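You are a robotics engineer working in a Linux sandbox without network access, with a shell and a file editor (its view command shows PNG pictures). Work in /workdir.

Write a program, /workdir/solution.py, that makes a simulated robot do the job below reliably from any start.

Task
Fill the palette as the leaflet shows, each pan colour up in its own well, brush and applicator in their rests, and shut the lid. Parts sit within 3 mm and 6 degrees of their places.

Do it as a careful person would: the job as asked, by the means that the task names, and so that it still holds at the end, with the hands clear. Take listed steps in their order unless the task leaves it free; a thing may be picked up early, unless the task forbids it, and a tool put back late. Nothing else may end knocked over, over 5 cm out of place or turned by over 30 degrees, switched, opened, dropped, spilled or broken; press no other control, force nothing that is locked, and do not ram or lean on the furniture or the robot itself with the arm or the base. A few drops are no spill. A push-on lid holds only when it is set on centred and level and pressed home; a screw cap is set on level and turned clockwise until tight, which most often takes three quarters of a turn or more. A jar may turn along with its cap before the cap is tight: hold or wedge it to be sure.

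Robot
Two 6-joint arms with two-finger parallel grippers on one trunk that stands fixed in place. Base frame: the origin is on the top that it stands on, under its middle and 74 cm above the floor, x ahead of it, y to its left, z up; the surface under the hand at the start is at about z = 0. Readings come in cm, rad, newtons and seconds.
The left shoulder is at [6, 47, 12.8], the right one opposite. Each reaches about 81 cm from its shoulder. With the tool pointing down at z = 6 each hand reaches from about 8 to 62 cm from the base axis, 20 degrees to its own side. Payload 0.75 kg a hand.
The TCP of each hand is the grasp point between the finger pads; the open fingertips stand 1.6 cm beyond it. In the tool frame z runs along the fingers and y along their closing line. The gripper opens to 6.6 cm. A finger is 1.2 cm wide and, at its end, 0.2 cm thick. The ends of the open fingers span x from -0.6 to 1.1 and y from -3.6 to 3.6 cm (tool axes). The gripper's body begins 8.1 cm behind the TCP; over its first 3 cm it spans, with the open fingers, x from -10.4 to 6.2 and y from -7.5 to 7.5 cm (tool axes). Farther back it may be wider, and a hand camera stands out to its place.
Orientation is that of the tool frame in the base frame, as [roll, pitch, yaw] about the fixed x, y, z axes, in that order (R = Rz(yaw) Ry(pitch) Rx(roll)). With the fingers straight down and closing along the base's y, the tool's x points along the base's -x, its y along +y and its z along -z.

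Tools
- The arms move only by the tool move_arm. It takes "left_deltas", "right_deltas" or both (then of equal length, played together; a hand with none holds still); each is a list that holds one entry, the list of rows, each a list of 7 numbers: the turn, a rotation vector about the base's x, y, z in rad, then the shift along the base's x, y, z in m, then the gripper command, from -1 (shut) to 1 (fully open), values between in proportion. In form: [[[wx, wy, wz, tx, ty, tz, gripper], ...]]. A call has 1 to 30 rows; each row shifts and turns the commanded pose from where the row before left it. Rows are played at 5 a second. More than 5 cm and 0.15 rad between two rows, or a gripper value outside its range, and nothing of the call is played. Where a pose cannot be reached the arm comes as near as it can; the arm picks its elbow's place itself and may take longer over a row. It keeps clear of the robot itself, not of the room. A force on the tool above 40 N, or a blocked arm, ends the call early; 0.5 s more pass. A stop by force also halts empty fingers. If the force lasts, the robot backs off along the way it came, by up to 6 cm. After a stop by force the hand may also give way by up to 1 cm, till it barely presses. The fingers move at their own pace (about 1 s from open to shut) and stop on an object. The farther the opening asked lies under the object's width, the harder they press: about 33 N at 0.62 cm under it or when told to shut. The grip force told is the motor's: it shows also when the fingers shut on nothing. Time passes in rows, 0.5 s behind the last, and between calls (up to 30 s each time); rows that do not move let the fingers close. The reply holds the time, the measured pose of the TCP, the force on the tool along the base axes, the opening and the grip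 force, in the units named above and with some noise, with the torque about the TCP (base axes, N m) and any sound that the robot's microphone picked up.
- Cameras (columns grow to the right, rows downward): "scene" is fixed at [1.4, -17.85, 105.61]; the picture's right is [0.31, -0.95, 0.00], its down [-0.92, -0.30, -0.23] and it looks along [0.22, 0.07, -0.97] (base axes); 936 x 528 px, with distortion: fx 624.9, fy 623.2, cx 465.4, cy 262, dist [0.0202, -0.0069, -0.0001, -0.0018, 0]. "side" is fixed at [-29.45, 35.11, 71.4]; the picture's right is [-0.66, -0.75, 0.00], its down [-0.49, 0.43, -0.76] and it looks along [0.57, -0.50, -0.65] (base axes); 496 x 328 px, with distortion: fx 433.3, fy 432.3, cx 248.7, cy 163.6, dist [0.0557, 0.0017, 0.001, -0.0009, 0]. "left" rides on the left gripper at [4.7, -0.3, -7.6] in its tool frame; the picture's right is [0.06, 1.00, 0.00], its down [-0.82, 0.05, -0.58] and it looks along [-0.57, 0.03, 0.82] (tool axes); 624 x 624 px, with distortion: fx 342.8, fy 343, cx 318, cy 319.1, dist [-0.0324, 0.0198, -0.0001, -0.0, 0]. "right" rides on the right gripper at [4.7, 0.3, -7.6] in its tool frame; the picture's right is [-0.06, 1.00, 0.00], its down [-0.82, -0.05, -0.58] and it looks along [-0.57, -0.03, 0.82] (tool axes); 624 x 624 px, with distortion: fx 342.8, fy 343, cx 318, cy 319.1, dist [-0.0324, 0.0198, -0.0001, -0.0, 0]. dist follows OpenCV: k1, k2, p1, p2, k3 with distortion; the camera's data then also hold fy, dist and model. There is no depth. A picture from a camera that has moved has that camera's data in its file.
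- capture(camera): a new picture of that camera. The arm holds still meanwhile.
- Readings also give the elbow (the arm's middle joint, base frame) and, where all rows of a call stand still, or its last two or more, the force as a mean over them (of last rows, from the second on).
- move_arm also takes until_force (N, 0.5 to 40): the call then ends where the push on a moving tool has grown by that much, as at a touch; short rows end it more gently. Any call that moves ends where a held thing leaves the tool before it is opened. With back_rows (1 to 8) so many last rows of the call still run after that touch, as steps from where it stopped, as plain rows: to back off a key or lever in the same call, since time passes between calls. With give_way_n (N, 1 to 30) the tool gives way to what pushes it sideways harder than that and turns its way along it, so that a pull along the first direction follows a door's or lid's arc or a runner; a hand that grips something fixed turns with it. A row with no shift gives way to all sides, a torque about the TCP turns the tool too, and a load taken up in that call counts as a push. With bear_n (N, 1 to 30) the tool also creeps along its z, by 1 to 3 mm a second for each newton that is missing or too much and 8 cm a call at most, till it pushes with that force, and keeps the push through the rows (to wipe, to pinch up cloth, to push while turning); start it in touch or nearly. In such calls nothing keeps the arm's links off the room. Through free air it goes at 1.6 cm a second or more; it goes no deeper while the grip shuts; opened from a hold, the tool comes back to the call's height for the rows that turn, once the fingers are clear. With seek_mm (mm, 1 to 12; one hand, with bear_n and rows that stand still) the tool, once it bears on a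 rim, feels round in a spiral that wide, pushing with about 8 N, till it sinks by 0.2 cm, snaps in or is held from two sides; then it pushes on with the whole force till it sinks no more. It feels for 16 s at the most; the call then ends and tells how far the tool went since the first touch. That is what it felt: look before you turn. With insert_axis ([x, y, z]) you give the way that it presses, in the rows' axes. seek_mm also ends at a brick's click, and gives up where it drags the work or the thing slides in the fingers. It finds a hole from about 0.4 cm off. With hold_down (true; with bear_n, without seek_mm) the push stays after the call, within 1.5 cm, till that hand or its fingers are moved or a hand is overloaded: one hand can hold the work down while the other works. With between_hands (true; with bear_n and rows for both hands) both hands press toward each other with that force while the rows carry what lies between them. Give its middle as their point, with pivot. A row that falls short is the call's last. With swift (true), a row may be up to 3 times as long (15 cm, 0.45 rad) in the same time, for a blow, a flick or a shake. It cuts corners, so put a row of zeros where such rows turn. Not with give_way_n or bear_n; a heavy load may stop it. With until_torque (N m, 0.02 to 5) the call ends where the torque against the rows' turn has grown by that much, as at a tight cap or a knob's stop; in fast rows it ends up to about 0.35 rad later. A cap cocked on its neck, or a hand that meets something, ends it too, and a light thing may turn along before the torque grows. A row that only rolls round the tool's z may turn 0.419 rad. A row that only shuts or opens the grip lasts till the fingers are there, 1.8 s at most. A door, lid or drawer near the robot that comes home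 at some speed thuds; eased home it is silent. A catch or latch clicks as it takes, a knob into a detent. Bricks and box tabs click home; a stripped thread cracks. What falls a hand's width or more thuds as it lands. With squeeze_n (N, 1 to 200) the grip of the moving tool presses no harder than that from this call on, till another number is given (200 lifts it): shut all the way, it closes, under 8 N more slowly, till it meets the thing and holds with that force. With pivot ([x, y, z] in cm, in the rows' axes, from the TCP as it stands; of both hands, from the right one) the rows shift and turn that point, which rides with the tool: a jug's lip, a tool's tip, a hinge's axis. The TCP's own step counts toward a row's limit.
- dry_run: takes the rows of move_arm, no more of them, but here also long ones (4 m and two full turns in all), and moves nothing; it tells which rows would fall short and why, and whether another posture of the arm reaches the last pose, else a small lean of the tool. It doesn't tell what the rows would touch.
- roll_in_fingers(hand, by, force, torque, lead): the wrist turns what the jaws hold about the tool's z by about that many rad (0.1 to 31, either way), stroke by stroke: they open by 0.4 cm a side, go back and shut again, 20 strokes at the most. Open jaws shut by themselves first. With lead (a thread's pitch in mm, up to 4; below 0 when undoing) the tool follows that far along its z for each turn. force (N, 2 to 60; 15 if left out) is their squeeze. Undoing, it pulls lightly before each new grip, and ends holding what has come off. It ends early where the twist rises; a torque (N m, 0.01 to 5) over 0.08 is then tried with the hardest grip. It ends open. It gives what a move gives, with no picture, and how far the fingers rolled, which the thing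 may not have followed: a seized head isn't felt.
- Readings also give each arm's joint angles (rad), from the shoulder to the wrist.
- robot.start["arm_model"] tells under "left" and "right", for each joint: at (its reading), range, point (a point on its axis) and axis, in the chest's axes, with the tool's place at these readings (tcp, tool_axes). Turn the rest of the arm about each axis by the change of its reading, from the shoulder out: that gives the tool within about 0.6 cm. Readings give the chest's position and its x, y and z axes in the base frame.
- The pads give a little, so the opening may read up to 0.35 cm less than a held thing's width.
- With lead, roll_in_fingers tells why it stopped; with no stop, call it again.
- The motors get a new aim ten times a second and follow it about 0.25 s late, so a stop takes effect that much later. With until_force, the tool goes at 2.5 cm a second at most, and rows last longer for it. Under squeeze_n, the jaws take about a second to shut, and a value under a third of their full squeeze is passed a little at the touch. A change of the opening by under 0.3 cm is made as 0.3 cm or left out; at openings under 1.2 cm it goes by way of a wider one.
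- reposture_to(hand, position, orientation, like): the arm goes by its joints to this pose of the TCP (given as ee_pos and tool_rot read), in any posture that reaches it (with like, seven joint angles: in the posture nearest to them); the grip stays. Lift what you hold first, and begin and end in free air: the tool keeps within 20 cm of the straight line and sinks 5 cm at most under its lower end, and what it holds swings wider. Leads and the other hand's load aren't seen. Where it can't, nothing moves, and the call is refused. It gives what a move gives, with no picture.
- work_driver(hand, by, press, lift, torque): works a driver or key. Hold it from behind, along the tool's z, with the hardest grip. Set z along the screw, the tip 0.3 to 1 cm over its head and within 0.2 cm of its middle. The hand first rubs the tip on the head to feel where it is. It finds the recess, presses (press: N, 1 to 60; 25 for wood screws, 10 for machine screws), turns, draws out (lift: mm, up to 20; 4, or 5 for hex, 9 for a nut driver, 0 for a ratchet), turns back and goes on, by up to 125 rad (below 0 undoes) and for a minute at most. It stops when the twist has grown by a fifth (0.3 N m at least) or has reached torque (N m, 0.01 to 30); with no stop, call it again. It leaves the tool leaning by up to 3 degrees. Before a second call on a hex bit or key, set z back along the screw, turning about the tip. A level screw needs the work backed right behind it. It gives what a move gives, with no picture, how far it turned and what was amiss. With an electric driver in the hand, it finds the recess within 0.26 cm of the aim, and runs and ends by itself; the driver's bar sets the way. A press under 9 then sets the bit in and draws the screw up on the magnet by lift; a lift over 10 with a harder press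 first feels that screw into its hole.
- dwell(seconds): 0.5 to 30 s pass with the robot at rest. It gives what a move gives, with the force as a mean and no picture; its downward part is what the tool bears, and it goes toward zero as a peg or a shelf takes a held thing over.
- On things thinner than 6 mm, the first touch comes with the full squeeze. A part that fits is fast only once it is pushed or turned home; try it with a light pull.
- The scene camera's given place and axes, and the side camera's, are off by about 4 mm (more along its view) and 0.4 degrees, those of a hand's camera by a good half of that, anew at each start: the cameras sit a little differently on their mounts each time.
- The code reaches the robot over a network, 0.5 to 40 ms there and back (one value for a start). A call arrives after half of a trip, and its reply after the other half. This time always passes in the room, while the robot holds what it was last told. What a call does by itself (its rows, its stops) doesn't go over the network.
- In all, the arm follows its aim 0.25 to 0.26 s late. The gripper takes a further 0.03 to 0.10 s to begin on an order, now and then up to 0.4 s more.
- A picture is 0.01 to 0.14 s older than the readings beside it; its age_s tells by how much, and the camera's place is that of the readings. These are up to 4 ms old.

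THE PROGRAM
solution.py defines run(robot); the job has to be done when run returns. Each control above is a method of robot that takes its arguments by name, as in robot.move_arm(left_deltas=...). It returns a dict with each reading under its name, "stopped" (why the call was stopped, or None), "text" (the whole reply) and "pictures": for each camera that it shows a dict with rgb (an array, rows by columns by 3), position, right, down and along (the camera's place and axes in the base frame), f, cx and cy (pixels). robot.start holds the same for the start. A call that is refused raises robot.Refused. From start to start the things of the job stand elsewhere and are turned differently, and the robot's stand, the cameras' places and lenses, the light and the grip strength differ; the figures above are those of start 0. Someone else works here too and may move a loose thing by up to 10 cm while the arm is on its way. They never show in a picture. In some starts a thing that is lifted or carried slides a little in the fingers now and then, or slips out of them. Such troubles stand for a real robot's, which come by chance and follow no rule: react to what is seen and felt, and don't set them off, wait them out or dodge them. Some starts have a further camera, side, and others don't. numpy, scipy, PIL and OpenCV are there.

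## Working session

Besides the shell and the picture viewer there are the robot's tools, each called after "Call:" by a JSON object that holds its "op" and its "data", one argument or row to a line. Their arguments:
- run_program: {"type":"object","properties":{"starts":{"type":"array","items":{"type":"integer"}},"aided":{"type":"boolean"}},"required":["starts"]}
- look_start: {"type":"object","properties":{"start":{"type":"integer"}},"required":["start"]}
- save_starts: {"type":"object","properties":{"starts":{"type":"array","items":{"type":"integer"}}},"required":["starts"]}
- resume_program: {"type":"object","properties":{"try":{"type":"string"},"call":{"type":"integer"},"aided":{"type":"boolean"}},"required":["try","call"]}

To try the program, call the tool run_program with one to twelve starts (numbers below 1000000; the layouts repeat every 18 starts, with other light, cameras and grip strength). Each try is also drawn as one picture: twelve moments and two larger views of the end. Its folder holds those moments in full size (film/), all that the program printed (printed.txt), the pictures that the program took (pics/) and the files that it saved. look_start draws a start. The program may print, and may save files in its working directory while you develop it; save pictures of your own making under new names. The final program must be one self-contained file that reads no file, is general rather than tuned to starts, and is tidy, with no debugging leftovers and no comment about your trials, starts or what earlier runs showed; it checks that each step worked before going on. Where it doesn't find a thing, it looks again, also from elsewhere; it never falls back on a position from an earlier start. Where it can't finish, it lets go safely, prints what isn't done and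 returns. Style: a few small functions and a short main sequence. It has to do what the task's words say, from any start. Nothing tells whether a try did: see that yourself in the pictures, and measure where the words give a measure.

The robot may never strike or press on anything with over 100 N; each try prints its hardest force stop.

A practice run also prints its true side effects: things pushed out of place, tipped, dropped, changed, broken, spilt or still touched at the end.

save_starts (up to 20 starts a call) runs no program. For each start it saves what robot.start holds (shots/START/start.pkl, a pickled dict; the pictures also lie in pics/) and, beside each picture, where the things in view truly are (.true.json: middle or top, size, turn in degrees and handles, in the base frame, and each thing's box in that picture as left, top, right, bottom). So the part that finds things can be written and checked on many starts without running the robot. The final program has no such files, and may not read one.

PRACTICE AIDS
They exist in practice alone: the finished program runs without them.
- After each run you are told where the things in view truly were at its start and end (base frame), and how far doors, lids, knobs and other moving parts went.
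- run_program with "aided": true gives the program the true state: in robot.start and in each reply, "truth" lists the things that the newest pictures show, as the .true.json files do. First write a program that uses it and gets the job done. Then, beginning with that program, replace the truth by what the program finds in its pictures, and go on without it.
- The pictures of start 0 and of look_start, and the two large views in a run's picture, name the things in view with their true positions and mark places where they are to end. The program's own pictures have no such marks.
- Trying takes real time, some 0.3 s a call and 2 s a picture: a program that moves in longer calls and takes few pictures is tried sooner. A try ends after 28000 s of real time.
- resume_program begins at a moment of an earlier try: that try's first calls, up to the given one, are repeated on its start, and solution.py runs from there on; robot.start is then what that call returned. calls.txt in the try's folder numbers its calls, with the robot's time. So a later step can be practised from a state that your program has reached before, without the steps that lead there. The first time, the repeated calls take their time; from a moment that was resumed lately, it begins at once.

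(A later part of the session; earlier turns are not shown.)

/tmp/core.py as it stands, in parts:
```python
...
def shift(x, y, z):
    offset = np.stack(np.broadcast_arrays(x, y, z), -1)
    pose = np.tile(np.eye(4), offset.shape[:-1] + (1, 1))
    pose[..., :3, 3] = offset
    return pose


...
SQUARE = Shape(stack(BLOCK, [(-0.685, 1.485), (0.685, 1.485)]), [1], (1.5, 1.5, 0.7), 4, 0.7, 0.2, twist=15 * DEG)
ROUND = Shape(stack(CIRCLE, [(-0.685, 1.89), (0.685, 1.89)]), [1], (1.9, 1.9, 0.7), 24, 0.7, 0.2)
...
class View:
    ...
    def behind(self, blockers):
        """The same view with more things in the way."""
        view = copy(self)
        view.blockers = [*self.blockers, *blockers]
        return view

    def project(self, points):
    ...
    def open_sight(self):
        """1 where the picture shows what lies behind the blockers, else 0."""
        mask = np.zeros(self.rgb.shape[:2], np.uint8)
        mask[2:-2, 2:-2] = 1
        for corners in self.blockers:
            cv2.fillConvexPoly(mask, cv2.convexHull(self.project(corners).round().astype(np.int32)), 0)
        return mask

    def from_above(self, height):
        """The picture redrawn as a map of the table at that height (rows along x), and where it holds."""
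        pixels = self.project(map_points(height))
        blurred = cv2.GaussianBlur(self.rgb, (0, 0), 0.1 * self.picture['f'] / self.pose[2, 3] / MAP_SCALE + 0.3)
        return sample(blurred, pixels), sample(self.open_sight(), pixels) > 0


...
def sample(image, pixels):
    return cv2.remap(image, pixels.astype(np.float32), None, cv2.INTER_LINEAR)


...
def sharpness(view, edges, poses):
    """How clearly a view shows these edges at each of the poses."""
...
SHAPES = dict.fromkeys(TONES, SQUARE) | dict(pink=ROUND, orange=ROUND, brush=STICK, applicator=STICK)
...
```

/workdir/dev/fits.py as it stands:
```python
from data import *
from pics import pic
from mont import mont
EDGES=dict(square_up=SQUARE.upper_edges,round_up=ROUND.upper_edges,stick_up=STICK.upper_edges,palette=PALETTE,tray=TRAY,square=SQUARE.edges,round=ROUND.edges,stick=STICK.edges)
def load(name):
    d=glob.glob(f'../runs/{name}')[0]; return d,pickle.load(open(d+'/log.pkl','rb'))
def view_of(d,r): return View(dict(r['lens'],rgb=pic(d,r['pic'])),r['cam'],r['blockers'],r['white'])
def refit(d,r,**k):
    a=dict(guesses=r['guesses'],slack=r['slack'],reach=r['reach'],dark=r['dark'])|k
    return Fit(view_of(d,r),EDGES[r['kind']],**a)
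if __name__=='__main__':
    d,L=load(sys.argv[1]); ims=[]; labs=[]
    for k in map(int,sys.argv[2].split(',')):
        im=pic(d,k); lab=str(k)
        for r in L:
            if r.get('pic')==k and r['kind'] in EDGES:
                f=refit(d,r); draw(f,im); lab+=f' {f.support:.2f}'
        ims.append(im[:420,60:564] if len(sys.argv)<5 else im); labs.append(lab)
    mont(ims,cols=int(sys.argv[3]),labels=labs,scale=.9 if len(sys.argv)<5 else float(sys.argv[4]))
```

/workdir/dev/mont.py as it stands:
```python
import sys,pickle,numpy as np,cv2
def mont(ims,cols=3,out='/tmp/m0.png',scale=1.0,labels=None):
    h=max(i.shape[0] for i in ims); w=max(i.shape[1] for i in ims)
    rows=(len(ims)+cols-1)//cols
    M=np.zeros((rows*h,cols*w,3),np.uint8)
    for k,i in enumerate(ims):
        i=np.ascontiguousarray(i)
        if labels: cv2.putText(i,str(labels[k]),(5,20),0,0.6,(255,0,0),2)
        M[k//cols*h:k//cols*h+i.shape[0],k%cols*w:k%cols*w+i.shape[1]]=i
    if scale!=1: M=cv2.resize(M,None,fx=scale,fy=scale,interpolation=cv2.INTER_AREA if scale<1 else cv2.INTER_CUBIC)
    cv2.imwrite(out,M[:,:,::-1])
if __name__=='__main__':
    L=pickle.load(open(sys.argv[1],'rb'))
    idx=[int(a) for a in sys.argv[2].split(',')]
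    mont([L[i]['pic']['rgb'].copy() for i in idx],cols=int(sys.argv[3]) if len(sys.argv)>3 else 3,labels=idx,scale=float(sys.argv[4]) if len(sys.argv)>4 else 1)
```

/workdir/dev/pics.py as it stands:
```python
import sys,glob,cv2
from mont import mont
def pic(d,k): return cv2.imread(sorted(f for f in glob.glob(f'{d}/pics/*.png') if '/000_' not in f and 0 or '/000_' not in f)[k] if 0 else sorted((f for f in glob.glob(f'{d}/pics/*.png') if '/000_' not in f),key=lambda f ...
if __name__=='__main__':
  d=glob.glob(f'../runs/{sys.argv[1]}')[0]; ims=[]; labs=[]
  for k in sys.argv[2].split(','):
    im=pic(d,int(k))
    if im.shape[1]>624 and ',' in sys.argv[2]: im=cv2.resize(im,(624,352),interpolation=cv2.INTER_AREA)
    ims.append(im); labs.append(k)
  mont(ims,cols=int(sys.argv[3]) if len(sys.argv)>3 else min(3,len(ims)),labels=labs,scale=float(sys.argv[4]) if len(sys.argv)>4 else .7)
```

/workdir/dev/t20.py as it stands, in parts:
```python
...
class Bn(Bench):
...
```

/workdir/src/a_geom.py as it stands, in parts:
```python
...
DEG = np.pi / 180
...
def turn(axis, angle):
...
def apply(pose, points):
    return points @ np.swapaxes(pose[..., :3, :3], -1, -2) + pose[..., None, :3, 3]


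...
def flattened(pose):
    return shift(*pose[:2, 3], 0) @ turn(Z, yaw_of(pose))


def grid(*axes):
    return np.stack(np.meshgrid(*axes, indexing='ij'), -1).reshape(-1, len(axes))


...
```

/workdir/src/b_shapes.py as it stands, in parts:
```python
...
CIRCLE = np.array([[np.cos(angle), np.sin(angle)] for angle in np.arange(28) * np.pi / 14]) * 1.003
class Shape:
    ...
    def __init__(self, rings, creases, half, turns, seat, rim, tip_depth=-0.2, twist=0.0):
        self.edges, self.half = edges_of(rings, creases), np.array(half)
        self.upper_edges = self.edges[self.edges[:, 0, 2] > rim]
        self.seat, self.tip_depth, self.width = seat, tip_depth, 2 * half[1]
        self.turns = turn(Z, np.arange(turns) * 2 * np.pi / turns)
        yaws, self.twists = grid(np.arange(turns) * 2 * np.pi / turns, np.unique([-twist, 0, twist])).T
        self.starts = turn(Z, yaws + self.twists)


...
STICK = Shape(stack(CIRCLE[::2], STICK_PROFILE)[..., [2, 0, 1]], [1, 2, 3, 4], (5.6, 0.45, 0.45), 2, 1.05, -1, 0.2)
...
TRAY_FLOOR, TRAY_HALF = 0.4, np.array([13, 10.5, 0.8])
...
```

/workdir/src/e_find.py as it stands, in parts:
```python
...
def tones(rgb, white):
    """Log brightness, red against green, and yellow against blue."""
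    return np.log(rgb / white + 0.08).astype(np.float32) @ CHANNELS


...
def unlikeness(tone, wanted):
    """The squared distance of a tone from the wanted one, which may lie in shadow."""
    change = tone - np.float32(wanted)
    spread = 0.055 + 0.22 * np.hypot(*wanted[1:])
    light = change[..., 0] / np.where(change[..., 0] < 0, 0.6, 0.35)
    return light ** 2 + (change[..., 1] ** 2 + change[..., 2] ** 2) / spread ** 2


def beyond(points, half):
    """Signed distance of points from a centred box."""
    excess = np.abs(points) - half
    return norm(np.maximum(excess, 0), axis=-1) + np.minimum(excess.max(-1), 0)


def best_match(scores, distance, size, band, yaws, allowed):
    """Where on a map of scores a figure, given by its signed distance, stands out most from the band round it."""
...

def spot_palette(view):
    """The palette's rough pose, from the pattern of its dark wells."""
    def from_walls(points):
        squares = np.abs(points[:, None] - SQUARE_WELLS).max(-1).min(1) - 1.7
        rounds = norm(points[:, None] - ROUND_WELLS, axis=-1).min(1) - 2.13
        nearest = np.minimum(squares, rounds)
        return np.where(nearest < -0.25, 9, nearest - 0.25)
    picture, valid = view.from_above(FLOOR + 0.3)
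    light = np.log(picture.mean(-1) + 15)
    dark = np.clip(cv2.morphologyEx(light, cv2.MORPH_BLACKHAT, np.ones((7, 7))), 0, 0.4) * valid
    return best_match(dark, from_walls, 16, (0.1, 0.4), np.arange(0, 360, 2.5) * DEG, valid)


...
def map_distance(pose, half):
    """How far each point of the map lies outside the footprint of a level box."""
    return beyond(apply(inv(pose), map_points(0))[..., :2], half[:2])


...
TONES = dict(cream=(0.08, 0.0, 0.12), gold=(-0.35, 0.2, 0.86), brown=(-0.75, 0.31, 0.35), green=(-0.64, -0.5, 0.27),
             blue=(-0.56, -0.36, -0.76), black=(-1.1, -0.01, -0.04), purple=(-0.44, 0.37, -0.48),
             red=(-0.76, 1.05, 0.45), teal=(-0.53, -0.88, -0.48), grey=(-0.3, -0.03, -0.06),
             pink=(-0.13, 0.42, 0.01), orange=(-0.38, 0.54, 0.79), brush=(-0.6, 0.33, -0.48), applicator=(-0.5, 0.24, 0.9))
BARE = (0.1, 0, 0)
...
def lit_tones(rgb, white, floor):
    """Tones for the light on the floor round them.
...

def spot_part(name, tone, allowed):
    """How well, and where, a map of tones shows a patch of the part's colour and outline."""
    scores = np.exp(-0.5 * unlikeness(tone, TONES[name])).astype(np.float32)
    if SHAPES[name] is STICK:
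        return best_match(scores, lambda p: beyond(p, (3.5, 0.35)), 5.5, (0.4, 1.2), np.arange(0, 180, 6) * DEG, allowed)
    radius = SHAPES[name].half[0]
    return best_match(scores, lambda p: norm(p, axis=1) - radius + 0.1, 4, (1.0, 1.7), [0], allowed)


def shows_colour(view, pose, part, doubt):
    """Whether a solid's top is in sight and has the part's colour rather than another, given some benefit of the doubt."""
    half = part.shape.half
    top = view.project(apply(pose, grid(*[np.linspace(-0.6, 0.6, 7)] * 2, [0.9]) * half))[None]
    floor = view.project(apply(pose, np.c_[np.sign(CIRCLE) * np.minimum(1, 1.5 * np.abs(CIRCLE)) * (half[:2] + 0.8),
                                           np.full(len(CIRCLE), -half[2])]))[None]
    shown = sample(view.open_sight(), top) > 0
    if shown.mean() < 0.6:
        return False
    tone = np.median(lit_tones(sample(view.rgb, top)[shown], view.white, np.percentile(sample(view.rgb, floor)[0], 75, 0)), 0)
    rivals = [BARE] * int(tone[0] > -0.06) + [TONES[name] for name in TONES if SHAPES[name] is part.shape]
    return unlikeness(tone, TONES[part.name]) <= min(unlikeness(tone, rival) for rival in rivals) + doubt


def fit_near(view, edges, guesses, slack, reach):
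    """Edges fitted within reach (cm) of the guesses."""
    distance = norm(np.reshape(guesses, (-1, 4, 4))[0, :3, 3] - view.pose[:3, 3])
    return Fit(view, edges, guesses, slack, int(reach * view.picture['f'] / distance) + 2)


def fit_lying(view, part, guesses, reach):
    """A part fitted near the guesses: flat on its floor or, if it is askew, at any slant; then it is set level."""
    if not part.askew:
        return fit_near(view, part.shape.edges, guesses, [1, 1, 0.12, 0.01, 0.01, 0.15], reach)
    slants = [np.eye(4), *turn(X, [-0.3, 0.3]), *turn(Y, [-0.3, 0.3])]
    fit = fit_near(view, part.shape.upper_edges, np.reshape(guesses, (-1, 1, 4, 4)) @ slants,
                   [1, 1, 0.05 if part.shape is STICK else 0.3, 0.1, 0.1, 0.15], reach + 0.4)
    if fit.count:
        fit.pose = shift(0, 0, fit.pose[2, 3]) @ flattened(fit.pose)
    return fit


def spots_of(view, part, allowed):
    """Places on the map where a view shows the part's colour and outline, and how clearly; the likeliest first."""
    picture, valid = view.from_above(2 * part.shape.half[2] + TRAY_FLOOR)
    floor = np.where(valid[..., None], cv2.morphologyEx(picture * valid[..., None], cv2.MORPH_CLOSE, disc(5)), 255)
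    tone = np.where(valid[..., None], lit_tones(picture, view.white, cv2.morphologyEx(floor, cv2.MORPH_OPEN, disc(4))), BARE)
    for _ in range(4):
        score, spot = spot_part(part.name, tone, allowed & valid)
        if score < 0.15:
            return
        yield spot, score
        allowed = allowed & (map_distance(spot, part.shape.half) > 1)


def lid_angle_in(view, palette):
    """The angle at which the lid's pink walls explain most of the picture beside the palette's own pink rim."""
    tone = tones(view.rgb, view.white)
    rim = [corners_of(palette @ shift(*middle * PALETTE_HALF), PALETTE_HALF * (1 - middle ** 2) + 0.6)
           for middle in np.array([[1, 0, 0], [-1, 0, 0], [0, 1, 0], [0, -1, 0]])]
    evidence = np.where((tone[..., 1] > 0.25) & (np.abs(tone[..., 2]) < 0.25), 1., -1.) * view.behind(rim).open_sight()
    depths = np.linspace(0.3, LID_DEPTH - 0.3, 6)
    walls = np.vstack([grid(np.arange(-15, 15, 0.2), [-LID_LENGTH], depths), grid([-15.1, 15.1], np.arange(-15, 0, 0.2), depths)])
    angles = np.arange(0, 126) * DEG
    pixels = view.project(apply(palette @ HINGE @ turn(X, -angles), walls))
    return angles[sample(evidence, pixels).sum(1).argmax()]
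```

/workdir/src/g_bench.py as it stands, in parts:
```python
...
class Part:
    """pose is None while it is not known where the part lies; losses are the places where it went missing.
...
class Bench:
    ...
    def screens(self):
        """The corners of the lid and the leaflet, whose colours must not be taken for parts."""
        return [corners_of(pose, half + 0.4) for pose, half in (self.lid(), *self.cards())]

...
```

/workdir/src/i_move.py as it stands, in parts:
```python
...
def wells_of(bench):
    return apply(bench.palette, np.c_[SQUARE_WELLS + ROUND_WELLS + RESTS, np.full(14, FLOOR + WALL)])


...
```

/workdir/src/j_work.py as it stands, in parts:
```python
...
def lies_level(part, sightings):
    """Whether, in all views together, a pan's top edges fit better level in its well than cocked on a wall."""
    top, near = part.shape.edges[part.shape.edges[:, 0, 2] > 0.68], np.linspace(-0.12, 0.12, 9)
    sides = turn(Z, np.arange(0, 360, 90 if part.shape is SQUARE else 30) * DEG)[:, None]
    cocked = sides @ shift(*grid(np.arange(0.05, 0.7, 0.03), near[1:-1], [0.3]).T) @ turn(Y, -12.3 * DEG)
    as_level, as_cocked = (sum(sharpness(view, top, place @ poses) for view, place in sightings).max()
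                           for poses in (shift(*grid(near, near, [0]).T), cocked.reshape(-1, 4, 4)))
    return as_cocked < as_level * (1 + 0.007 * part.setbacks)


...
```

Call:
{"op": "run_program", "data": {
  "starts": [2,3,7,8,16,13],
  "aided": true
}}

```text
start 2: the program ran to its end; ended at 390 s after 242 calls; force stops 0; side effects: none; picture: runs/028_start2/film.png
truly, at the start (base frame, cm): cream colour palette middle [23.2, -8.6, 1.2], turned -161.0 degrees; square colour pan middle [32.1, -39.7, 1.1], turned -13.0 degrees; square colour pan middle [29.6, 15.1, 1.1], turned -94.0 degrees; square colour pan middle [42.1, -33.5, 1.1], turned 131.0 degrees; square colour pan middle [30.5, 27.5, 1.1], turned -94.0 degrees; square colour pan middle [38.6, 14.5, 1.1], turned -94.0 degrees; square colour pan middle [39.2, -38.8, 1.1], turned -90.0 degrees; square colour pan middle [31.3, -32.7, 1.1], turned 46.0 degrees; square colour pan middle [39.5, 26.8, 1.1], turned -94.0 degrees; square colour pan middle [30.1, 21.3, 1.1], turned -94.0 degrees; square colour pan middle [39.2, -45.0, 1.1], turned -90.0 degrees; round blusher pan middle [30.2, -45.0, 1.1], turned -90.0 degrees; round blusher pan middle [39.1, 20.6, 1.1], turned -94.0 degrees; lip brush middle [23.3, -38.8, 1.4], turned -90.0 degrees; sponge applicator middle [23.2, 21.9, 1.4], turned -94.0 degrees; palette lid middle [27.3, -20.2, 7.7], turned to 118.7 degrees (shut 0.0, open 120.0)
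truly, at the end (base frame, cm): cream colour palette middle [23.2, -8.6, 1.2], turned -161.0 degrees; square colour pan middle [39.1, -20.8, 0.7], turned 96.0 degrees; square colour pan middle [9.5, 2.5, 0.7], turned 169.0 degrees; square colour pan middle [32.7, 4.3, 1.5], turned 114.0 degrees; square colour pan middle [24.5, -8.0, 2.3], turned 124.0 degrees; square colour pan middle [19.9, -11.6, 3.1], turned 122.0 degrees; square colour pan middle [35.2, -37.2, 1.1], turned -75.0 degrees; square colour pan middle [28.4, -26.7, 1.3], turned 152.0 degrees; square colour pan middle [27.9, -2.2, 2.0], turned 129.0 degrees; square colour pan middle [31.7, 18.7, 1.1], turned -93.0 degrees; square colour pan middle [37.6, -16.6, 0.7], turned 21.0 degrees; round blusher pan middle [26.7, -44.6, 1.1], turned -99.0 degrees; round blusher pan middle [33.8, 12.7, 1.1], turned -19.0 degrees; lip brush middle [26.7, -32.0, 0.9], turned -18.0 degrees; sponge applicator middle [19.9, 5.4, 0.5], turned -10.0 degrees; left pan tray middle [32.6, 21.1, 0.9], turned -94.0 degrees
truly, parts that move: palette lid turns from 0 (shut) to 120 (open) degrees: 118.7 at the start, 118.7 to 119.1 on the way, 119.1 at the end

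start 3: the program ran to its end; ended at 391 s after 251 calls; force stops 0; side effects: none; picture: runs/028_start3/film.png
truly, at the start (base frame, cm): cream colour palette middle [26.2, -10.1, 1.2], turned 14.0 degrees; square colour pan middle [37.2, -44.5, 1.1], turned -70.0 degrees; square colour pan middle [30.4, 8.6, 1.1], turned -92.0 degrees; square colour pan middle [20.1, -29.2, 0.7], turned 126.0 degrees; square colour pan middle [30.8, 21.0, 1.1], turned -92.0 degrees; square colour pan middle [39.4, 8.2, 1.1], turned -92.0 degrees; square colour pan middle [30.3, -39.5, 1.1], turned 105.0 degrees; square colour pan middle [38.3, -35.9, 1.1], turned -91.0 degrees; square colour pan middle [39.8, 20.6, 1.1], turned -92.0 degrees; square colour pan middle [30.6, 14.8, 1.1], turned -92.0 degrees; square colour pan middle [40.0, -50.7, 1.1], turned -90.0 degrees; round blusher pan middle [31.0, -50.7, 1.1], turned -90.0 degrees; round blusher pan middle [39.6, 14.4, 1.1], turned -92.0 degrees; lip brush middle [24.1, -44.5, 1.4], turned -90.0 degrees; sponge applicator middle [23.7, 15.0, 1.4], turned -92.0 degrees; palette lid middle [23.4, 1.8, 7.7], turned to 118.7 degrees (shut 0.0, open 120.0)
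truly, at the end (base frame, cm): cream colour palette middle [26.2, -10.1, 1.2], turned 14.0 degrees; square colour pan middle [42.3, -16.3, 1.5], turned -55.0 degrees; square colour pan middle [14.0, 12.5, 0.7], turned -119.0 degrees; square colour pan middle [22.6, -20.6, 0.7], turned 81.0 degrees; square colour pan middle [34.0, 18.3, 1.1], turned 8.0 degrees; square colour pan middle [15.0, 15.5, 1.5], turned 115.0 degrees; square colour pan middle [25.6, -22.1, 1.3], turned -16.0 degrees; square colour pan middle [33.3, -25.0, 0.7], turned -156.0 degrees; square colour pan middle [39.9, 19.9, 1.1], turned -92.0 degrees; square colour pan middle [15.1, 19.1, 0.7], turned 92.0 degrees; square colour pan middle [43.0, -43.8, 1.1], turned -113.0 degrees; round blusher pan middle [39.2, -44.0, 1.1], turned -164.0 degrees; round blusher pan middle [38.5, 5.4, 2.3], turned 158.0 degrees; lip brush middle [29.0, -32.4, 0.5], turned 179.0 degrees; sponge applicator middle [12.9, 24.2, 0.5], turned 61.0 degrees; palette lid middle [23.9, -0.5, 8.9], turned to 99.1 degrees (shut 0.0, open 120.0)
truly, parts that move: palette lid turns from 0 (shut) to 120 (open) degrees: 118.7 at the start, 99.1 to 118.7 on the way, 99.1 at the end

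start 7: the program ran to its end; ended at 465 s after 275 calls; force stops 0; side effects: none; picture: runs/028_start7/film.png
truly, at the start (base frame, cm): cream colour palette middle [31.4, -17.8, 1.2], turned 1.0 degrees; square colour pan middle [33.6, -44.1, 1.1], turned 24.0 degrees; square colour pan middle [29.4, 7.9, 1.1], turned -90.0 degrees; square colour pan middle [38.2, -37.8, 1.1], turned -35.0 degrees; square colour pan middle [29.4, 20.3, 1.1], turned -90.0 degrees; square colour pan middle [38.4, 8.0, 1.1], turned -90.0 degrees; square colour pan middle [44.6, -37.6, 1.1], turned 90.0 degrees; square colour pan middle [29.3, -37.6, 1.1], turned 10.0 degrees; square colour pan middle [38.4, 20.4, 1.1], turned -90.0 degrees; square colour pan middle [29.4, 14.1, 1.1], turned -90.0 degrees; square colour pan middle [40.0, -50.7, 1.1], turned -90.0 degrees; round blusher pan middle [31.0, -50.7, 1.1], turned -90.0 degrees; round blusher pan middle [38.4, 14.2, 1.1], turned -90.0 degrees; lip brush middle [24.1, -44.5, 1.4], turned -90.0 degrees; sponge applicator middle [22.5, 14.1, 1.4], turned -90.0 degrees; palette lid middle [31.1, -5.6, 7.7], turned to 118.7 degrees (shut 0.0, open 120.0)
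truly, at the end (base frame, cm): cream colour palette middle [31.4, -17.8, 1.2], turned 1.0 degrees; square colour pan middle [25.6, -20.8, 2.2], turned -128.0 degrees; square colour pan middle [23.9, -13.3, 2.0], turned 0.0 degrees; square colour pan middle [35.9, -29.0, 0.7], turned -154.0 degrees; square colour pan middle [25.2, 14.5, 1.1], turned -63.0 degrees; square colour pan middle [33.5, 7.3, 1.1], turned -70.0 degrees; square colour pan middle [43.1, -37.6, 1.1], turned -104.0 degrees; square colour pan middle [28.9, -28.7, 0.7], turned -37.0 degrees; square colour pan middle [35.3, 14.5, 1.1], turned -104.0 degrees; square colour pan middle [29.4, 6.1, 1.1], turned -148.0 degrees; square colour pan middle [42.1, -44.2, 1.1], turned -112.0 degrees; round blusher pan middle [42.4, -27.2, 0.7], turned 172.0 degrees; round blusher pan middle [32.1, 12.1, 2.3], turned -55.0 degrees; lip brush middle [25.8, -31.9, 0.5], turned -170.0 degrees; sponge applicator middle [25.8, 2.0, 1.3], turned 78.0 degrees; palette lid middle [31.1, -5.6, 7.7], turned to 118.7 degrees (shut 0.0, open 120.0)
truly, parts that move: palette lid turns from 0 (shut) to 120 (open) degrees: 118.7 at the start, 118.7 to 118.7 on the way, 118.7 at the end
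the brown was no longer where it had been
the fingers missed the orange
the fingers missed the orange

start 8: the program ran to its end; ended at 398 s after 248 calls; force stops 0; side effects: none; picture: runs/028_start8/film.png
truly, at the start (base frame, cm): cream colour palette middle [29.6, -14.3, 1.2], turned 7.0 degrees; square colour pan middle [35.5, -37.7, 1.1], turned 87.0 degrees; square colour pan middle [30.4, 10.0, 1.1], turned -89.0 degrees; square colour pan middle [43.7, -39.2, 1.1], turned -115.0 degrees; square colour pan middle [30.2, 22.4, 1.1], turned -89.0 degrees; square colour pan middle [39.4, 10.1, 1.1], turned -89.0 degrees; square colour pan middle [36.8, -45.2, 1.1], turned -18.0 degrees; square colour pan middle [31.0, -38.3, 1.1], turned -90.0 degrees; square colour pan middle [39.2, 22.5, 1.1], turned -89.0 degrees; square colour pan middle [30.3, 16.2, 1.1], turned -89.0 degrees; square colour pan middle [40.0, -50.7, 1.1], turned -90.0 degrees; round blusher pan middle [31.0, -50.7, 1.1], turned -90.0 degrees; round blusher pan middle [39.3, 16.3, 1.1], turned -89.0 degrees; lip brush middle [24.1, -44.5, 1.4], turned -90.0 degrees; sponge applicator middle [23.3, 16.1, 1.4], turned -89.0 degrees; palette lid middle [28.1, -2.2, 7.7], turned to 118.7 degrees (shut 0.0, open 120.0)
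truly, at the end (base frame, cm): cream colour palette middle [29.6, -14.3, 1.2], turned 7.0 degrees; square colour pan middle [22.9, -21.0, 2.1], turned 110.0 degrees; square colour pan middle [14.4, 12.9, 0.7], turned -127.0 degrees; square colour pan middle [39.5, -25.7, 0.7], turned 139.0 degrees; square colour pan middle [26.1, 19.5, 1.1], turned -132.0 degrees; square colour pan middle [36.5, 10.5, 1.1], turned -93.0 degrees; square colour pan middle [36.4, -42.1, 1.1], turned -8.0 degrees; square colour pan middle [22.8, -31.9, 0.7], turned 73.0 degrees; square colour pan middle [25.0, -9.8, 2.3], turned 145.0 degrees; square colour pan middle [21.5, 9.8, 1.9], turned 36.0 degrees; square colour pan middle [42.7, -44.2, 1.1], turned -72.0 degrees; round blusher pan middle [43.7, -26.9, 0.7], turned -149.0 degrees; round blusher pan middle [30.7, 13.6, 1.1], turned -22.0 degrees; lip brush middle [27.4, -31.4, 1.1], turned -119.0 degrees; sponge applicator middle [16.6, 20.4, 1.1], turned -23.0 degrees; palette lid middle [28.1, -2.2, 7.7], turned to 118.7 degrees (shut 0.0, open 120.0)
truly, parts that move: palette lid turns from 0 (shut) to 120 (open) degrees: 118.7 at the start, 118.7 to 118.7 on the way, 118.7 at the end

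start 16: the program ran to its end; ended at 386 s after 249 calls; force stops 0; side effects: none; picture: runs/028_start16/film.png
truly, at the start (base frame, cm): cream colour palette middle [27.3, -11.2, 1.2], turned -167.0 degrees; square colour pan middle [31.4, -45.3, 1.1], turned -90.0 degrees; square colour pan middle [31.8, 7.9, 1.1], turned -83.0 degrees; square colour pan middle [40.4, -39.1, 1.1], turned -90.0 degrees; square colour pan middle [30.2, 20.2, 1.1], turned -83.0 degrees; square colour pan middle [40.7, 9.0, 1.1], turned -83.0 degrees; square colour pan middle [40.4, -45.3, 1.1], turned -90.0 degrees; square colour pan middle [24.0, -28.9, 0.7], turned 73.0 degrees; square colour pan middle [39.2, 21.3, 1.1], turned -83.0 degrees; square colour pan middle [31.0, 14.0, 1.1], turned -83.0 degrees; square colour pan middle [40.3, -51.5, 1.1], turned -90.0 degrees; round blusher pan middle [31.3, -51.5, 1.1], turned -90.0 degrees; round blusher pan middle [39.9, 15.1, 1.1], turned -83.0 degrees; lip brush middle [24.4, -45.2, 1.4], turned -90.0 degrees; sponge applicator middle [24.1, 13.2, 1.4], turned -83.0 degrees; left pan tray middle [33.5, 14.3, 0.9], turned -83.0 degrees
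truly, at the end (base frame, cm): cream colour palette middle [27.3, -11.2, 1.2], turned -167.0 degrees; square colour pan middle [33.8, -9.4, 2.1], turned 13.0 degrees; square colour pan middle [33.8, 0.5, 0.7], turned -38.0 degrees; square colour pan middle [39.5, -33.1, 0.7], turned 96.0 degrees; square colour pan middle [24.8, -0.2, 0.7], turned -139.0 degrees; square colour pan middle [26.6, -8.3, 2.6], turned -145.0 degrees; square colour pan middle [41.5, -40.0, 1.1], turned -69.0 degrees; square colour pan middle [27.1, -25.3, 0.7], turned 150.0 degrees; square colour pan middle [34.4, 14.9, 1.1], turned -102.0 degrees; square colour pan middle [32.2, 10.7, 1.1], turned -69.0 degrees; square colour pan middle [19.2, -6.9, 2.1], turned 134.0 degrees; round blusher pan middle [30.7, -48.2, 1.1], turned -90.0 degrees; round blusher pan middle [35.9, 9.4, 1.8], turned -15.0 degrees; lip brush middle [31.8, -39.3, 1.1], turned -76.0 degrees; sponge applicator middle [16.3, 13.9, 1.0], turned 161.0 degrees; palette lid middle [29.3, -19.7, 9.2], turned to 89.9 degrees (shut 0.0, open 120.0)
truly, parts that move: palette lid turns from 0 (shut) to 120 (open) degrees: 118.7 at the start, 89.9 to 118.8 on the way, 89.9 at the end

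start 13: the program ran to its end; ended at 407 s after 255 calls; force stops 0; side effects: none; picture: runs/028_start13/film.png
truly, at the start (base frame, cm): cream colour palette middle [28.8, -8.4, 1.2], turned 166.0 degrees; square colour pan middle [36.6, -29.8, 0.7], turned -11.0 degrees; square colour pan middle [31.0, 8.3, 1.1], turned -90.0 degrees; square colour pan middle [31.3, -30.8, 0.7], turned -68.0 degrees; square colour pan middle [31.0, 20.7, 1.1], turned -90.0 degrees; square colour pan middle [40.0, 8.3, 1.1], turned -90.0 degrees; square colour pan middle [36.4, -40.2, 1.1], turned 113.0 degrees; square colour pan middle [29.6, -44.4, 1.1], turned 92.0 degrees; square colour pan middle [40.0, 20.7, 1.1], turned -90.0 degrees; square colour pan middle [31.0, 14.5, 1.1], turned -90.0 degrees; square colour pan middle [40.0, -51.0, 1.1], turned -90.0 degrees; round blusher pan middle [31.0, -51.0, 1.1], turned -90.0 degrees; round blusher pan middle [40.0, 14.5, 1.1], turned -90.0 degrees; lip brush middle [24.0, -44.8, 1.4], turned -90.0 degrees; sponge applicator middle [24.1, 14.5, 1.4], turned -90.0 degrees; right pan tray middle [33.4, -44.8, 0.9], turned -90.0 degrees
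truly, at the end (base frame, cm): cream colour palette middle [28.8, -8.4, 1.2], turned 166.0 degrees; square colour pan middle [34.0, -25.6, 0.7], turned 43.0 degrees; square colour pan middle [38.1, 0.8, 0.7], turned 61.0 degrees; square colour pan middle [29.2, -10.4, 2.3], turned -24.0 degrees; square colour pan middle [32.0, 7.8, 1.1], turned -45.0 degrees; square colour pan middle [36.6, 8.0, 1.9], turned -105.0 degrees; square colour pan middle [34.3, -41.8, 1.9], turned 127.0 degrees; square colour pan middle [33.5, -31.7, 0.7], turned 129.0 degrees; square colour pan middle [28.1, 1.9, 0.7], turned 90.0 degrees; square colour pan middle [33.4, 8.2, 2.5], turned -99.0 degrees; square colour pan middle [37.0, -40.8, 1.1], turned -115.0 degrees; round blusher pan middle [22.5, 10.8, 1.9], turned 70.0 degrees; round blusher pan middle [36.3, 12.1, 1.1], turned -26.0 degrees; lip brush middle [31.1, -35.2, 1.5], turned -102.0 degrees; sponge applicator middle [20.6, 2.7, 0.5], turned -13.0 degrees; palette lid middle [26.2, -19.1, 8.5], turned to 107.7 degrees (shut 0.0, open 120.0)
truly, parts that move: palette lid turns from 0 (shut) to 120 (open) degrees: 118.7 at the start, 107.7 to 119.2 on the way, 107.7 at the end
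the cream was no longer where it had been
```

```bash
cd /workdir; cat > dev/t38.py <<'EOF'
from fits import *
ORDER='cream gold brown green blue black purple red teal grey pink orange'.split()
def drops(pat='028_*'):
    for d in sorted(glob.glob('../runs/'+pat)):
        L=pickle.load(open(d+'/log.pkl','rb'))
        for r in L:
            if r['kind']!='drop': continue
            kind={SQUARE:'square',ROUND:'round'}.get(SHAPES[r['name']],r['name'])
            c=[t for t in r['scene'] if kind in t['name']]
            pans=[t for t in r['scene'] if 'pan' in t['name'] and 'tray' not in t['name']]
            if len(pans)==12 and r['name'] in ORDER: t=pans[ORDER.index(r['name'])]
            elif c: t=min(c,key=lambda t:norm(np.array(t['centre'][:2])-r['at'][:2,3]))
            else: continue
            yield d,r,t,len(pans)==12
if __name__=='__main__':
    rows=[];ims=[];labs=[]
    for d,r,t,sure in drops():
        rows.append((r['at'][2,3],np.degrees(np.arccos(r['at'][2,2])),t['tilt'],d[8:],r['name'],t['centre'],norm(np.array(t['centre'][:2])-r['at'][:2,3]),sure))
        if t['tilt']>25 and r['name'] in ORDER:
            v=view_of(d,r); u,w=v.project(np.array([t['centre']]))[0].astype(int)
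            im=np.pad(v.picture['rgb'],((70,70),(70,70),(0,0)))[max(w,0):w+140,max(u,0):u+140]
            if im.shape[:2]==(140,140): ims.append(cv2.resize(im,None,fx=2,fy=2,interpolation=cv2.INTER_CUBIC)); labs.append(f"{d[17:]} {r['name']} {t['tilt']}")
    rows.sort()
    pans=[x for x in rows if x[4] in ORDER]
    for lo,hi in ((0,10),(10,13),(13,17),(17,40)):
        print(lo,hi,[f"{x[2]}{'r' if x[4] in ('pink','orange') else ''}{'' if x[7] else '?'}({x[1]:.0f})" for x in pans if lo<=x[0]<hi])
    print('dist',np.percentile([x[6] for x in rows],[50,75,90,100]))
    mont(ims,cols=6,labels=labs,scale=1)
EOF
dev/pd t38.py
```

```text
0 10 ['0(6)', '0(3)', '90(0)', '0(0)', '180(0)', '0(0)', '152(0)', '0(17)', '90(14)', '0(9)', '13(1)', '92r(0)', '90(9)', '0(6)', '0(0)', '0(17)', '0(0)', '0r(0)', '180(0)', '0(0)', '0(0)', '24r(12)', '0(5)', '0(6)', '13(9)', '0(4)', '0(0)', '12(5)', '0r(0)', '12(1)', '0(0)', '180(0)', '0(0)', '28(0)', '0r(13)', '0(4)', '0(0)', '0(0)', '0r(7)', '180r(4)', '0(12)', '0(19)', '180(0)', '0r(8)']
10 13 ['77(0)', '0(18)', '0(0)', '90(2)', '180(11)', '180(12)']
13 17 ['0r(0)', '165(0)']
17 40 ['148r(0)', '0(1)', '90(0)', '0(0)', '12(21)', '0(2)', '0(0)', '0r(0)', '0(6)', '0(0)', '0(1)', '180(0)', '0(0)', '20(4)', '92r(25)', '0(1)', '11(1)', '0(10)', '180(11)', '90(0)']
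dist [ 4.78  8.47 13.77 24.22]
```

View /tmp/m0.png

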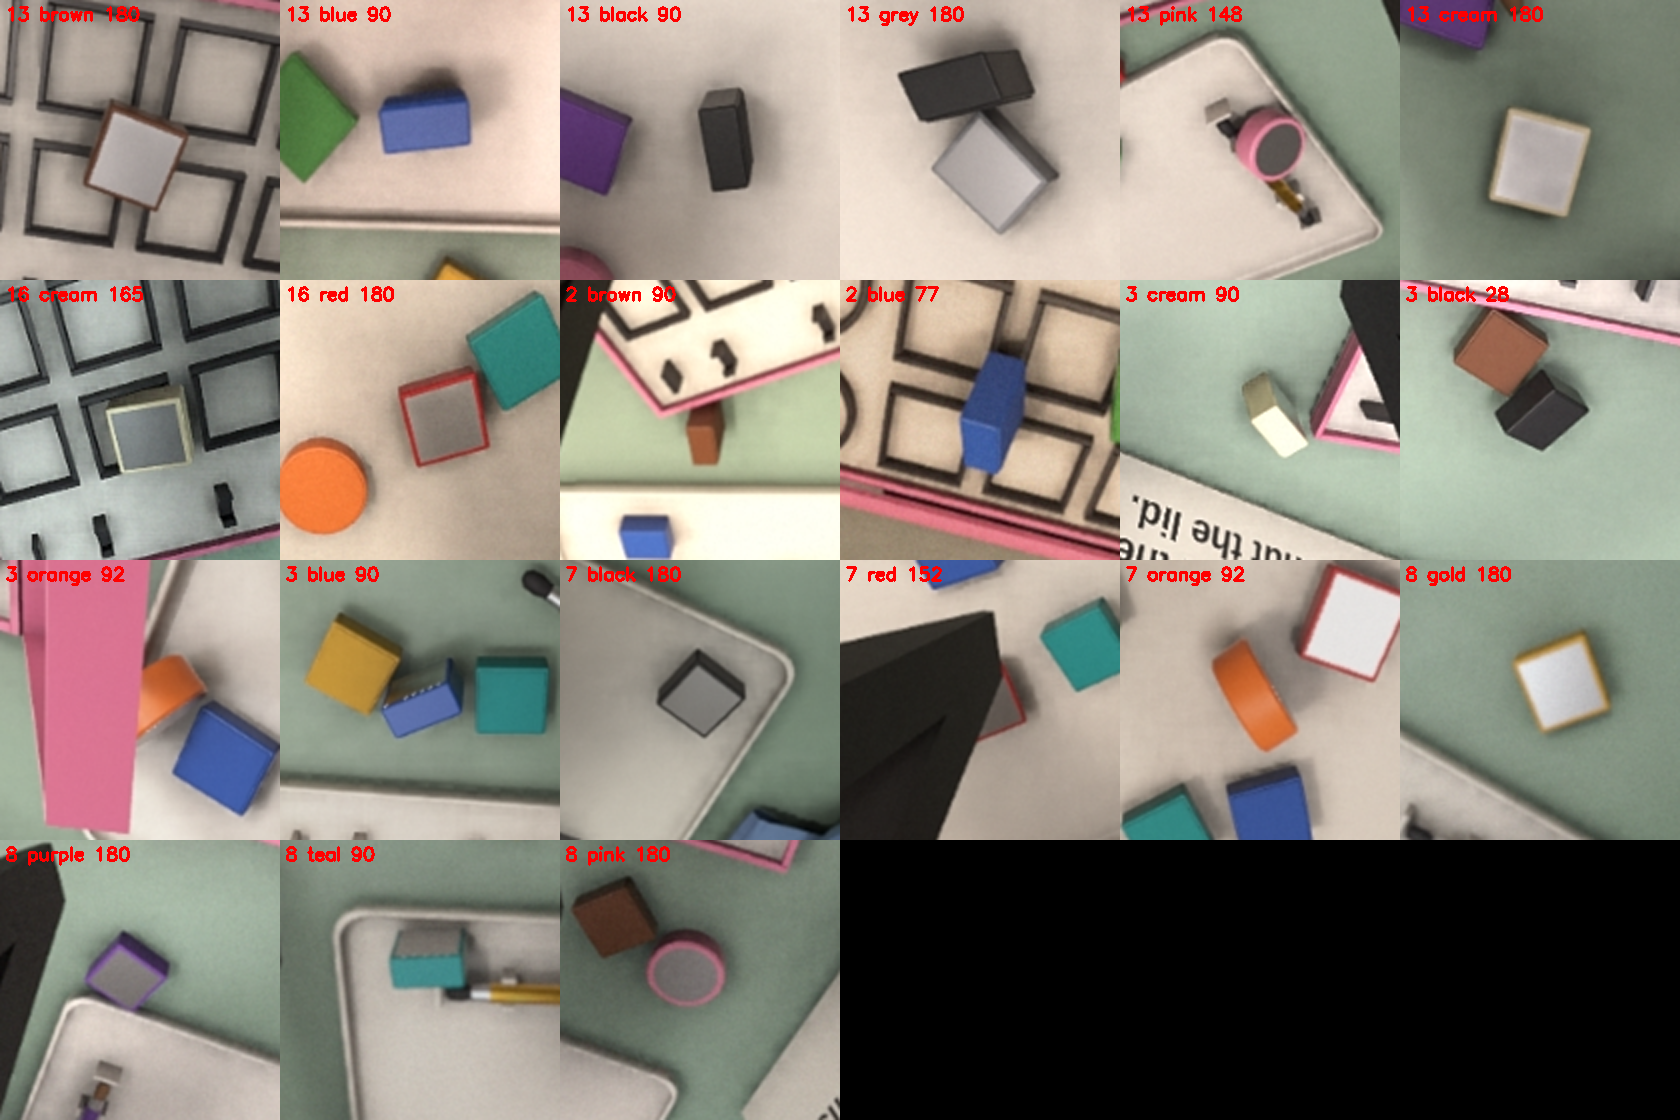

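```bash
cd /workdir; cat > dev/t39.py <<'EOF'
from t38 import *
from t20 import Bn
def cases():
    for d,r,t,sure in drops():
        if r['name'] in ORDER: yield d,r,t
if __name__=='__main__':
  for d,r,t in cases():
    if t['tilt']<25: continue
    v=view_of(d,r); b=Bn(); b.palette=r['palette']; b.lid_angle=r['lid']; v=v.behind(b.screens()); p=Part(r['name'])
    near=map_distance(v.pose @ shift(0, -8, 25), (0, 0)) < 20
    print(d[8:],r['name'],t['tilt'],[(round(float(norm(s[:2,3]-t['centre'][:2])),1),round(c,2)) for s,c in spots_of(v,p,near)])
EOF
sed -i 's/if score < 0.15:/if score < 0.06:/' src/e_find.py; dev/pd t39.py; python -c "
import pickle;L=pickle.load(open('/workdir/runs/028_start13/log.pkl','rb'));print([r for r in L if r['kind']=='drop'][4]['scene'][:7])"
```

```text
028_start13 brown 180 [(25.1, 0.11), (23.3, 0.08), (0.6, 0.08), (26.7, 0.07)]
028_start13 blue 90 [(0.7, 0.38)]
028_start13 black 90 [(1.0, 0.64), (9.4, 0.1), (16.8, 0.09), (16.6, 0.08)]
028_start13 grey 180 [(0.7, 0.34), (26.9, 0.21), (32.1, 0.16), (31.6, 0.13)]
028_start13 pink 148 [(0.4, 0.44), (12.3, 0.17), (21.7, 0.15), (12.5, 0.14)]
028_start13 cream 180 [(0.6, 0.92), (15.1, 0.28), (14.4, 0.21), (20.5, 0.18)]
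028_start16 cream 165 [(19.2, 0.23), (13.5, 0.21), (12.1, 0.18), (16.6, 0.17)]
028_start16 red 180 [(4.2, 0.08), (1.3, 0.07), (21.7, 0.06)]
028_start2 gold 180 []
028_start2 brown 90 [(0.7, 0.56), (3.3, 0.09), (1.9, 0.07)]
028_start2 blue 77 [(0.5, 0.73), (3.0, 0.13), (2.4, 0.08)]
028_start3 cream 90 [(0.7, 0.58), (4.7, 0.29), (25.0, 0.22), (22.5, 0.2)]
028_start3 black 28 [(0.6, 0.73), (16.6, 0.24), (13.8, 0.22), (18.3, 0.21)]
028_start3 orange 92 [(9.0, 0.37), (18.3, 0.09), (14.6, 0.07)]
028_start3 blue 90 [(0.3, 0.21)]
028_start7 black 180 [(11.5, 0.23), (1.6, 0.23), (20.6, 0.13), (19.2, 0.11)]
028_start7 red 152 []
028_start7 orange 92 [(0.1, 0.44), (10.5, 0.07)]
028_start8 gold 180 [(22.9, 0.32), (7.8, 0.26), (8.9, 0.23), (10.7, 0.06)]
028_start8 purple 180 [(10.5, 0.21), (2.0, 0.18)]
028_start8 teal 90 [(0.5, 0.35), (13.6, 0.1)]
028_start8 pink 180 [(2.0, 0.24), (17.4, 0.2), (17.6, 0.17), (8.9, 0.16)]
[{'name': 'cream colour palette', 'centre': [28.8, -8.4, 1.2], 'size': [30.4, 14.8, 2.3], 'yaw': 166.0, 'tilt': 0, 'foot_top_z': [0.0, 2.3]}, {'name': 'square colour pan', 'centre': [43.9, -25.4, 0.7], 'size': [3.0, 3.0, 1.4], 'yaw': -12.0, 'tilt': 0, 'foot_top_z': [0.0, 1.4]}, {'name': 'square colour pan', 'centre': [38.1, 0.8, 0.7], 'size': [3.0, 3.0, 1.4], 'yaw': 61.0, 'tilt': 0, 'foot_top_z': [0.0, 1.4]}, {'name': 'square colour pan', 'centre': [29.2, -10.4, 2.3], 'size': [3.0, 3.0, 1.4], 'yaw': -24.0, 'tilt': 180, 'foot_top_z': [1.6, 3.0]}, {'name': 'square colour pan', 'centre': [32.1, 7.8, 1.1], 'size': [3.0, 3.0, 1.4], 'yaw': -44.0, 'tilt': 0, 'foot_top_z': [0.4, 1.8]}, {'name': 'square colour pan', 'centre': [36.5, 7.9, 1.9], 'size': [3.0, 3.0, 1.4], 'yaw': -171.0, 'tilt': 90, 'foot_top_z': [0.4, 3.4]}, {'name': 'square colour pan', 'centre': [34.6, -41.6, 1.9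], 'size': [3.0, 3.0, 1.4], 'yaw': 122.0, 'tilt': 90, 'foot_top_z': [0.4, 3.4]}]
```

```bash
cd /workdir; cp -r src /tmp/src_bak_ctx8b; python - <<'EOF'
p='src/a_geom.py'; s=open(p).read()
s=s.replace('''def grid(''','''def lie_of(pose):
    """The quarter turn by which a pan stands on its side; none for a part that lies."""
    return turn(Y, np.round(-pose[2, 0]) * np.pi / 2)


def stands(pose):
    return abs(pose[2, 0]) > 0.5


def grid(''')
open(p,'w').write(s)

p='src/b_shapes.py'; s=open(p).read()
s=s.replace('''        self.upper_edges = self.edges[self.edges[:, 0, 2] > rim]
''','''        self.upper_edges, self.top_edges = (self.edges[self.edges[:, 0, 2] > z] for z in (rim, half[2] - 0.02))
''')
open(p,'w').write(s)

p='src/e_find.py'; s=open(p).read()
s=s.replace("if score < 0.06:","if score < 0.15:")
a=s.index('def shows_colour'); b=s.index('def fit_near')
s=s[:a]+'''def shows_colour(view, pose, part, doubt):
    """Whether a solid's top is in sight and has the part's colour rather than another, given some benefit of the doubt."""
    pose, half = pose @ inv(lie_of(pose)), np.abs(lie_of(pose)[:3, :3]) @ part.shape.half
    top = view.project(apply(pose, grid(*[np.linspace(-0.6, 0.6, 7)] * 2, [0.9]) * half))[None]
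    floor = view.project(apply(pose, np.c_[np.sign(CIRCLE) * np.minimum(1, 1.5 * np.abs(CIRCLE)) * (half[:2] + 0.8),
                                           np.full(len(CIRCLE), -half[2])]))[None]
    shown = sample(view.open_sight(), top) > 0
    if shown.mean() < 0.6:
        return False
    tone = np.median(lit_tones(sample(view.rgb, top)[shown], view.white, np.percentile(sample(view.rgb, floor)[0], 75, 0)), 0)
    rivals = [BARE] * int(tone[0] > -0.06) + [TONES[name] for name in TONES if SHAPES[name] is part.shape]
    return unlikeness(tone, TONES[part.name]) <= min(unlikeness(tone, rival) for rival in rivals) + doubt


def plate_contrast(view, pose, shape):
    middle, rim = (np.median(sample(view.rgb, view.project(apply(pose, shape.top_edges[:, 0] * (size, size, 1)))[None])[0], 0)
                   for size in (0.65, 0.94))
    return norm(tones(middle, rim + 1) - tones(rim, rim + 1)), norm(tones(middle, view.white)[1:])


def shows_plate(view, pose, shape):
    """Whether a pan's face is its underside: a metal plate within a coloured rim."""
    contrast, chroma = plate_contrast(view, pose, shape)
    return contrast > 0.15 and chroma < 0.25


'''+s[b:]
a=s.index('def fit_lying'); b=s.index('def spots_of')
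s=s[:a]+'''def fit_lying(view, part, guesses, reach):
    """A part fitted near the guesses: square on its floor or, if it is askew, at any slant; then it is set level."""
    guesses, edges, slack = np.reshape(guesses, (-1, 1, 4, 4)), part.shape.edges, [[1, 1, 0.12], [0.01, 0.01, 0.15]]
    lie = lie_of(guesses[0, 0])
    if part.askew:
        guesses = guesses @ inv(lie) @ [np.eye(4), *turn(X, [-0.3, 0.3]), *turn(Y, [-0.3, 0.3])] @ lie
        edges, slack = edges if stands(lie) else part.shape.upper_edges, [[1, 1, 0.05 if part.shape is STICK else 0.3], [0.1, 0.1, 0.15]]
    fit = fit_near(view, edges, guesses, np.ravel(slack @ np.abs(lie[:3, :3])), reach + 0.4 * part.askew)
    if fit.count and part.askew:
        fit.pose = shift(0, 0, fit.pose[2, 3]) @ flattened(fit.pose @ inv(lie)) @ lie
    return fit


'''+s[b:]
a=s.index('def spot_part'); b=s.index('def shows_colour')
s=s[:a]+s[b:]
s=s.replace('''def spot_palette(''','''def matches(scores, distance, size, band, yaws, allowed):
    """The clearest few matches of a figure that lie apart, and how clear each is."""
    for _ in range(4):
        score, spot = best_match(scores, distance, size, band, np.array(yaws) * DEG, allowed)
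        if score < 0.15:
            return
        yield spot, score
        allowed = allowed & (map_distance(spot, (size - 2.5, 1.5)) > 1)


def spot_palette(''')
a=s.index('    for _ in range(4):\n        score, spot = spot_part'); b=s.index('def lid_angle_in')
s=s[:a]+'''    scores = np.exp(-0.5 * unlikeness(tone, TONES[part.name])).astype(np.float32)
    if part.shape is STICK:
        return matches(scores, lambda p: beyond(p, (3.5, 0.35)), 5.5, (0.4, 1.2), range(0, 180, 6), allowed & valid)
    return matches(scores, lambda p: norm(p, axis=1) - part.shape.half[0] + 0.1, 4, (1.0, 1.7), [0], allowed & valid)


def outlines_of(view, shape, allowed):
    """Places on the map where a view shows the outline of a pan round a plain middle of any colour."""
    def from_outline(points):
        away = (norm(points, axis=1) if shape is ROUND else np.abs(points).max(1)) - shape.half[0] + 0.1
        return np.where(away < 0.2, -away - 0.2, 9)
    picture, valid = view.from_above(2 * shape.half[2] + TRAY_FLOOR)
    change = norm(np.gradient(tones(picture, view.white), axis=(0, 1)), axis=(0, -1))
    scores = np.tanh(10 * change).astype(np.float32) * valid
    return matches(scores, from_outline, 4, (0.3, 3), [0] if shape is ROUND else range(0, 90, 10), allowed & valid)


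'''+s[b:]
open(p,'w').write(s)

p='src/j_work.py'; s=open(p).read()
s=s.replace("top, near = part.shape.edges[part.shape.edges[:, 0, 2] > 0.68], np.linspace(-0.12, 0.12, 9)","near = np.linspace(-0.12, 0.12, 9)")
s=s.replace("sharpness(view, top, place @ poses)","sharpness(view, part.shape.top_edges, place @ poses)")
open(p,'w').write(s)
EOF
cat > dev/t40.py <<'EOF'
from t39 import *
for d,r,t in cases():
    if t['tilt']<140: continue
    v=view_of(d,r); b=Bn(); b.palette=r['palette']; b.lid_angle=r['lid']; v=v.behind(b.screens()); p=Part(r['name'])
    near=map_distance(v.pose @ shift(0, -8, 25), (0, 0)) < 20
    for o in r['scene']:
        if 'pan' in o['name'] and 'tray' not in o['name'] and o is not t: near&=map_distance(shift(*o['centre']),(0,0))>1.5
    for w in wells_of(b)[:12]: near&=map_distance(shift(*w),(0,0))>0.9
    S=list(outlines_of(v,p.shape,near))
    f=fit_lying(v,p,shift(*t['centre'])@turn(Z,np.arange(0,90,10)*DEG),1.3)
    print(d[8:],r['name'],t['tilt'],[(round(float(norm(s[:2,3]-t['centre'][:2])),1),round(c,2)) for s,c in S], f.count and (round(f.support,2),np.array(plate_contrast(v,f.pose,p.shape))))
EOF
dev/pd t40.py
```

```text
028_start13 brown 180 [(0.8, 0.84), (12.0, 0.61), (9.7, 0.57), (11.6, 0.53)] (np.float64(0.73), array([0.15, 0.06], dtype=float32))
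028_start13 grey 180 [(0.9, 0.7), (34.1, 0.58), (31.7, 0.56), (30.0, 0.55)] (np.float64(0.89), array([0.2 , 0.05], dtype=float32))
028_start13 pink 148 [(11.6, 0.6), (19.5, 0.48), (9.8, 0.48), (24.1, 0.43)] (np.float64(0.78), array([0.38, 0.02], dtype=float32))
028_start13 cream 180 [(0.6, 0.8), (19.4, 0.57), (23.8, 0.52), (30.0, 0.5)] (np.float64(1.0), array([0.2 , 0.06], dtype=float32))
028_start16 cream 165 [(12.5, 0.59), (6.8, 0.56), (1.0, 0.54), (16.0, 0.54)] (np.float64(0.84), array([0.35, 0.03], dtype=float32))
028_start16 red 180 [(0.9, 0.76), (4.2, 0.45), (17.6, 0.43), (12.9, 0.43)] (np.float64(1.0), array([0.87, 0.03], dtype=float32))
028_start2 gold 180 [(48.9, 0.61), (24.7, 0.55), (14.5, 0.54), (22.0, 0.54)] 0
028_start7 black 180 [(0.4, 0.82), (9.2, 0.56), (17.1, 0.51), (20.4, 0.47)] (np.float64(1.0), array([0.5 , 0.03], dtype=float32))
028_start7 red 152 [(16.5, 0.48), (5.4, 0.45), (14.6, 0.43), (15.1, 0.43)] (np.float64(0.7), array([0.45, 0.02], dtype=float32))
028_start8 gold 180 [(1.4, 0.78), (14.8, 0.78), (17.2, 0.67), (5.2, 0.47)] (np.float64(0.64), array([0.61, 0.09], dtype=float32))
028_start8 purple 180 [(1.1, 0.76), (17.0, 0.68), (25.5, 0.53), (12.7, 0.53)] (np.float64(0.95), array([0.34, 0.04], dtype=float32))
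028_start8 pink 180 [(1.3, 0.64), (5.8, 0.57), (24.8, 0.55), (21.3, 0.51)] (np.float64(0.91), array([0.35, 0.02], dtype=float32))
```

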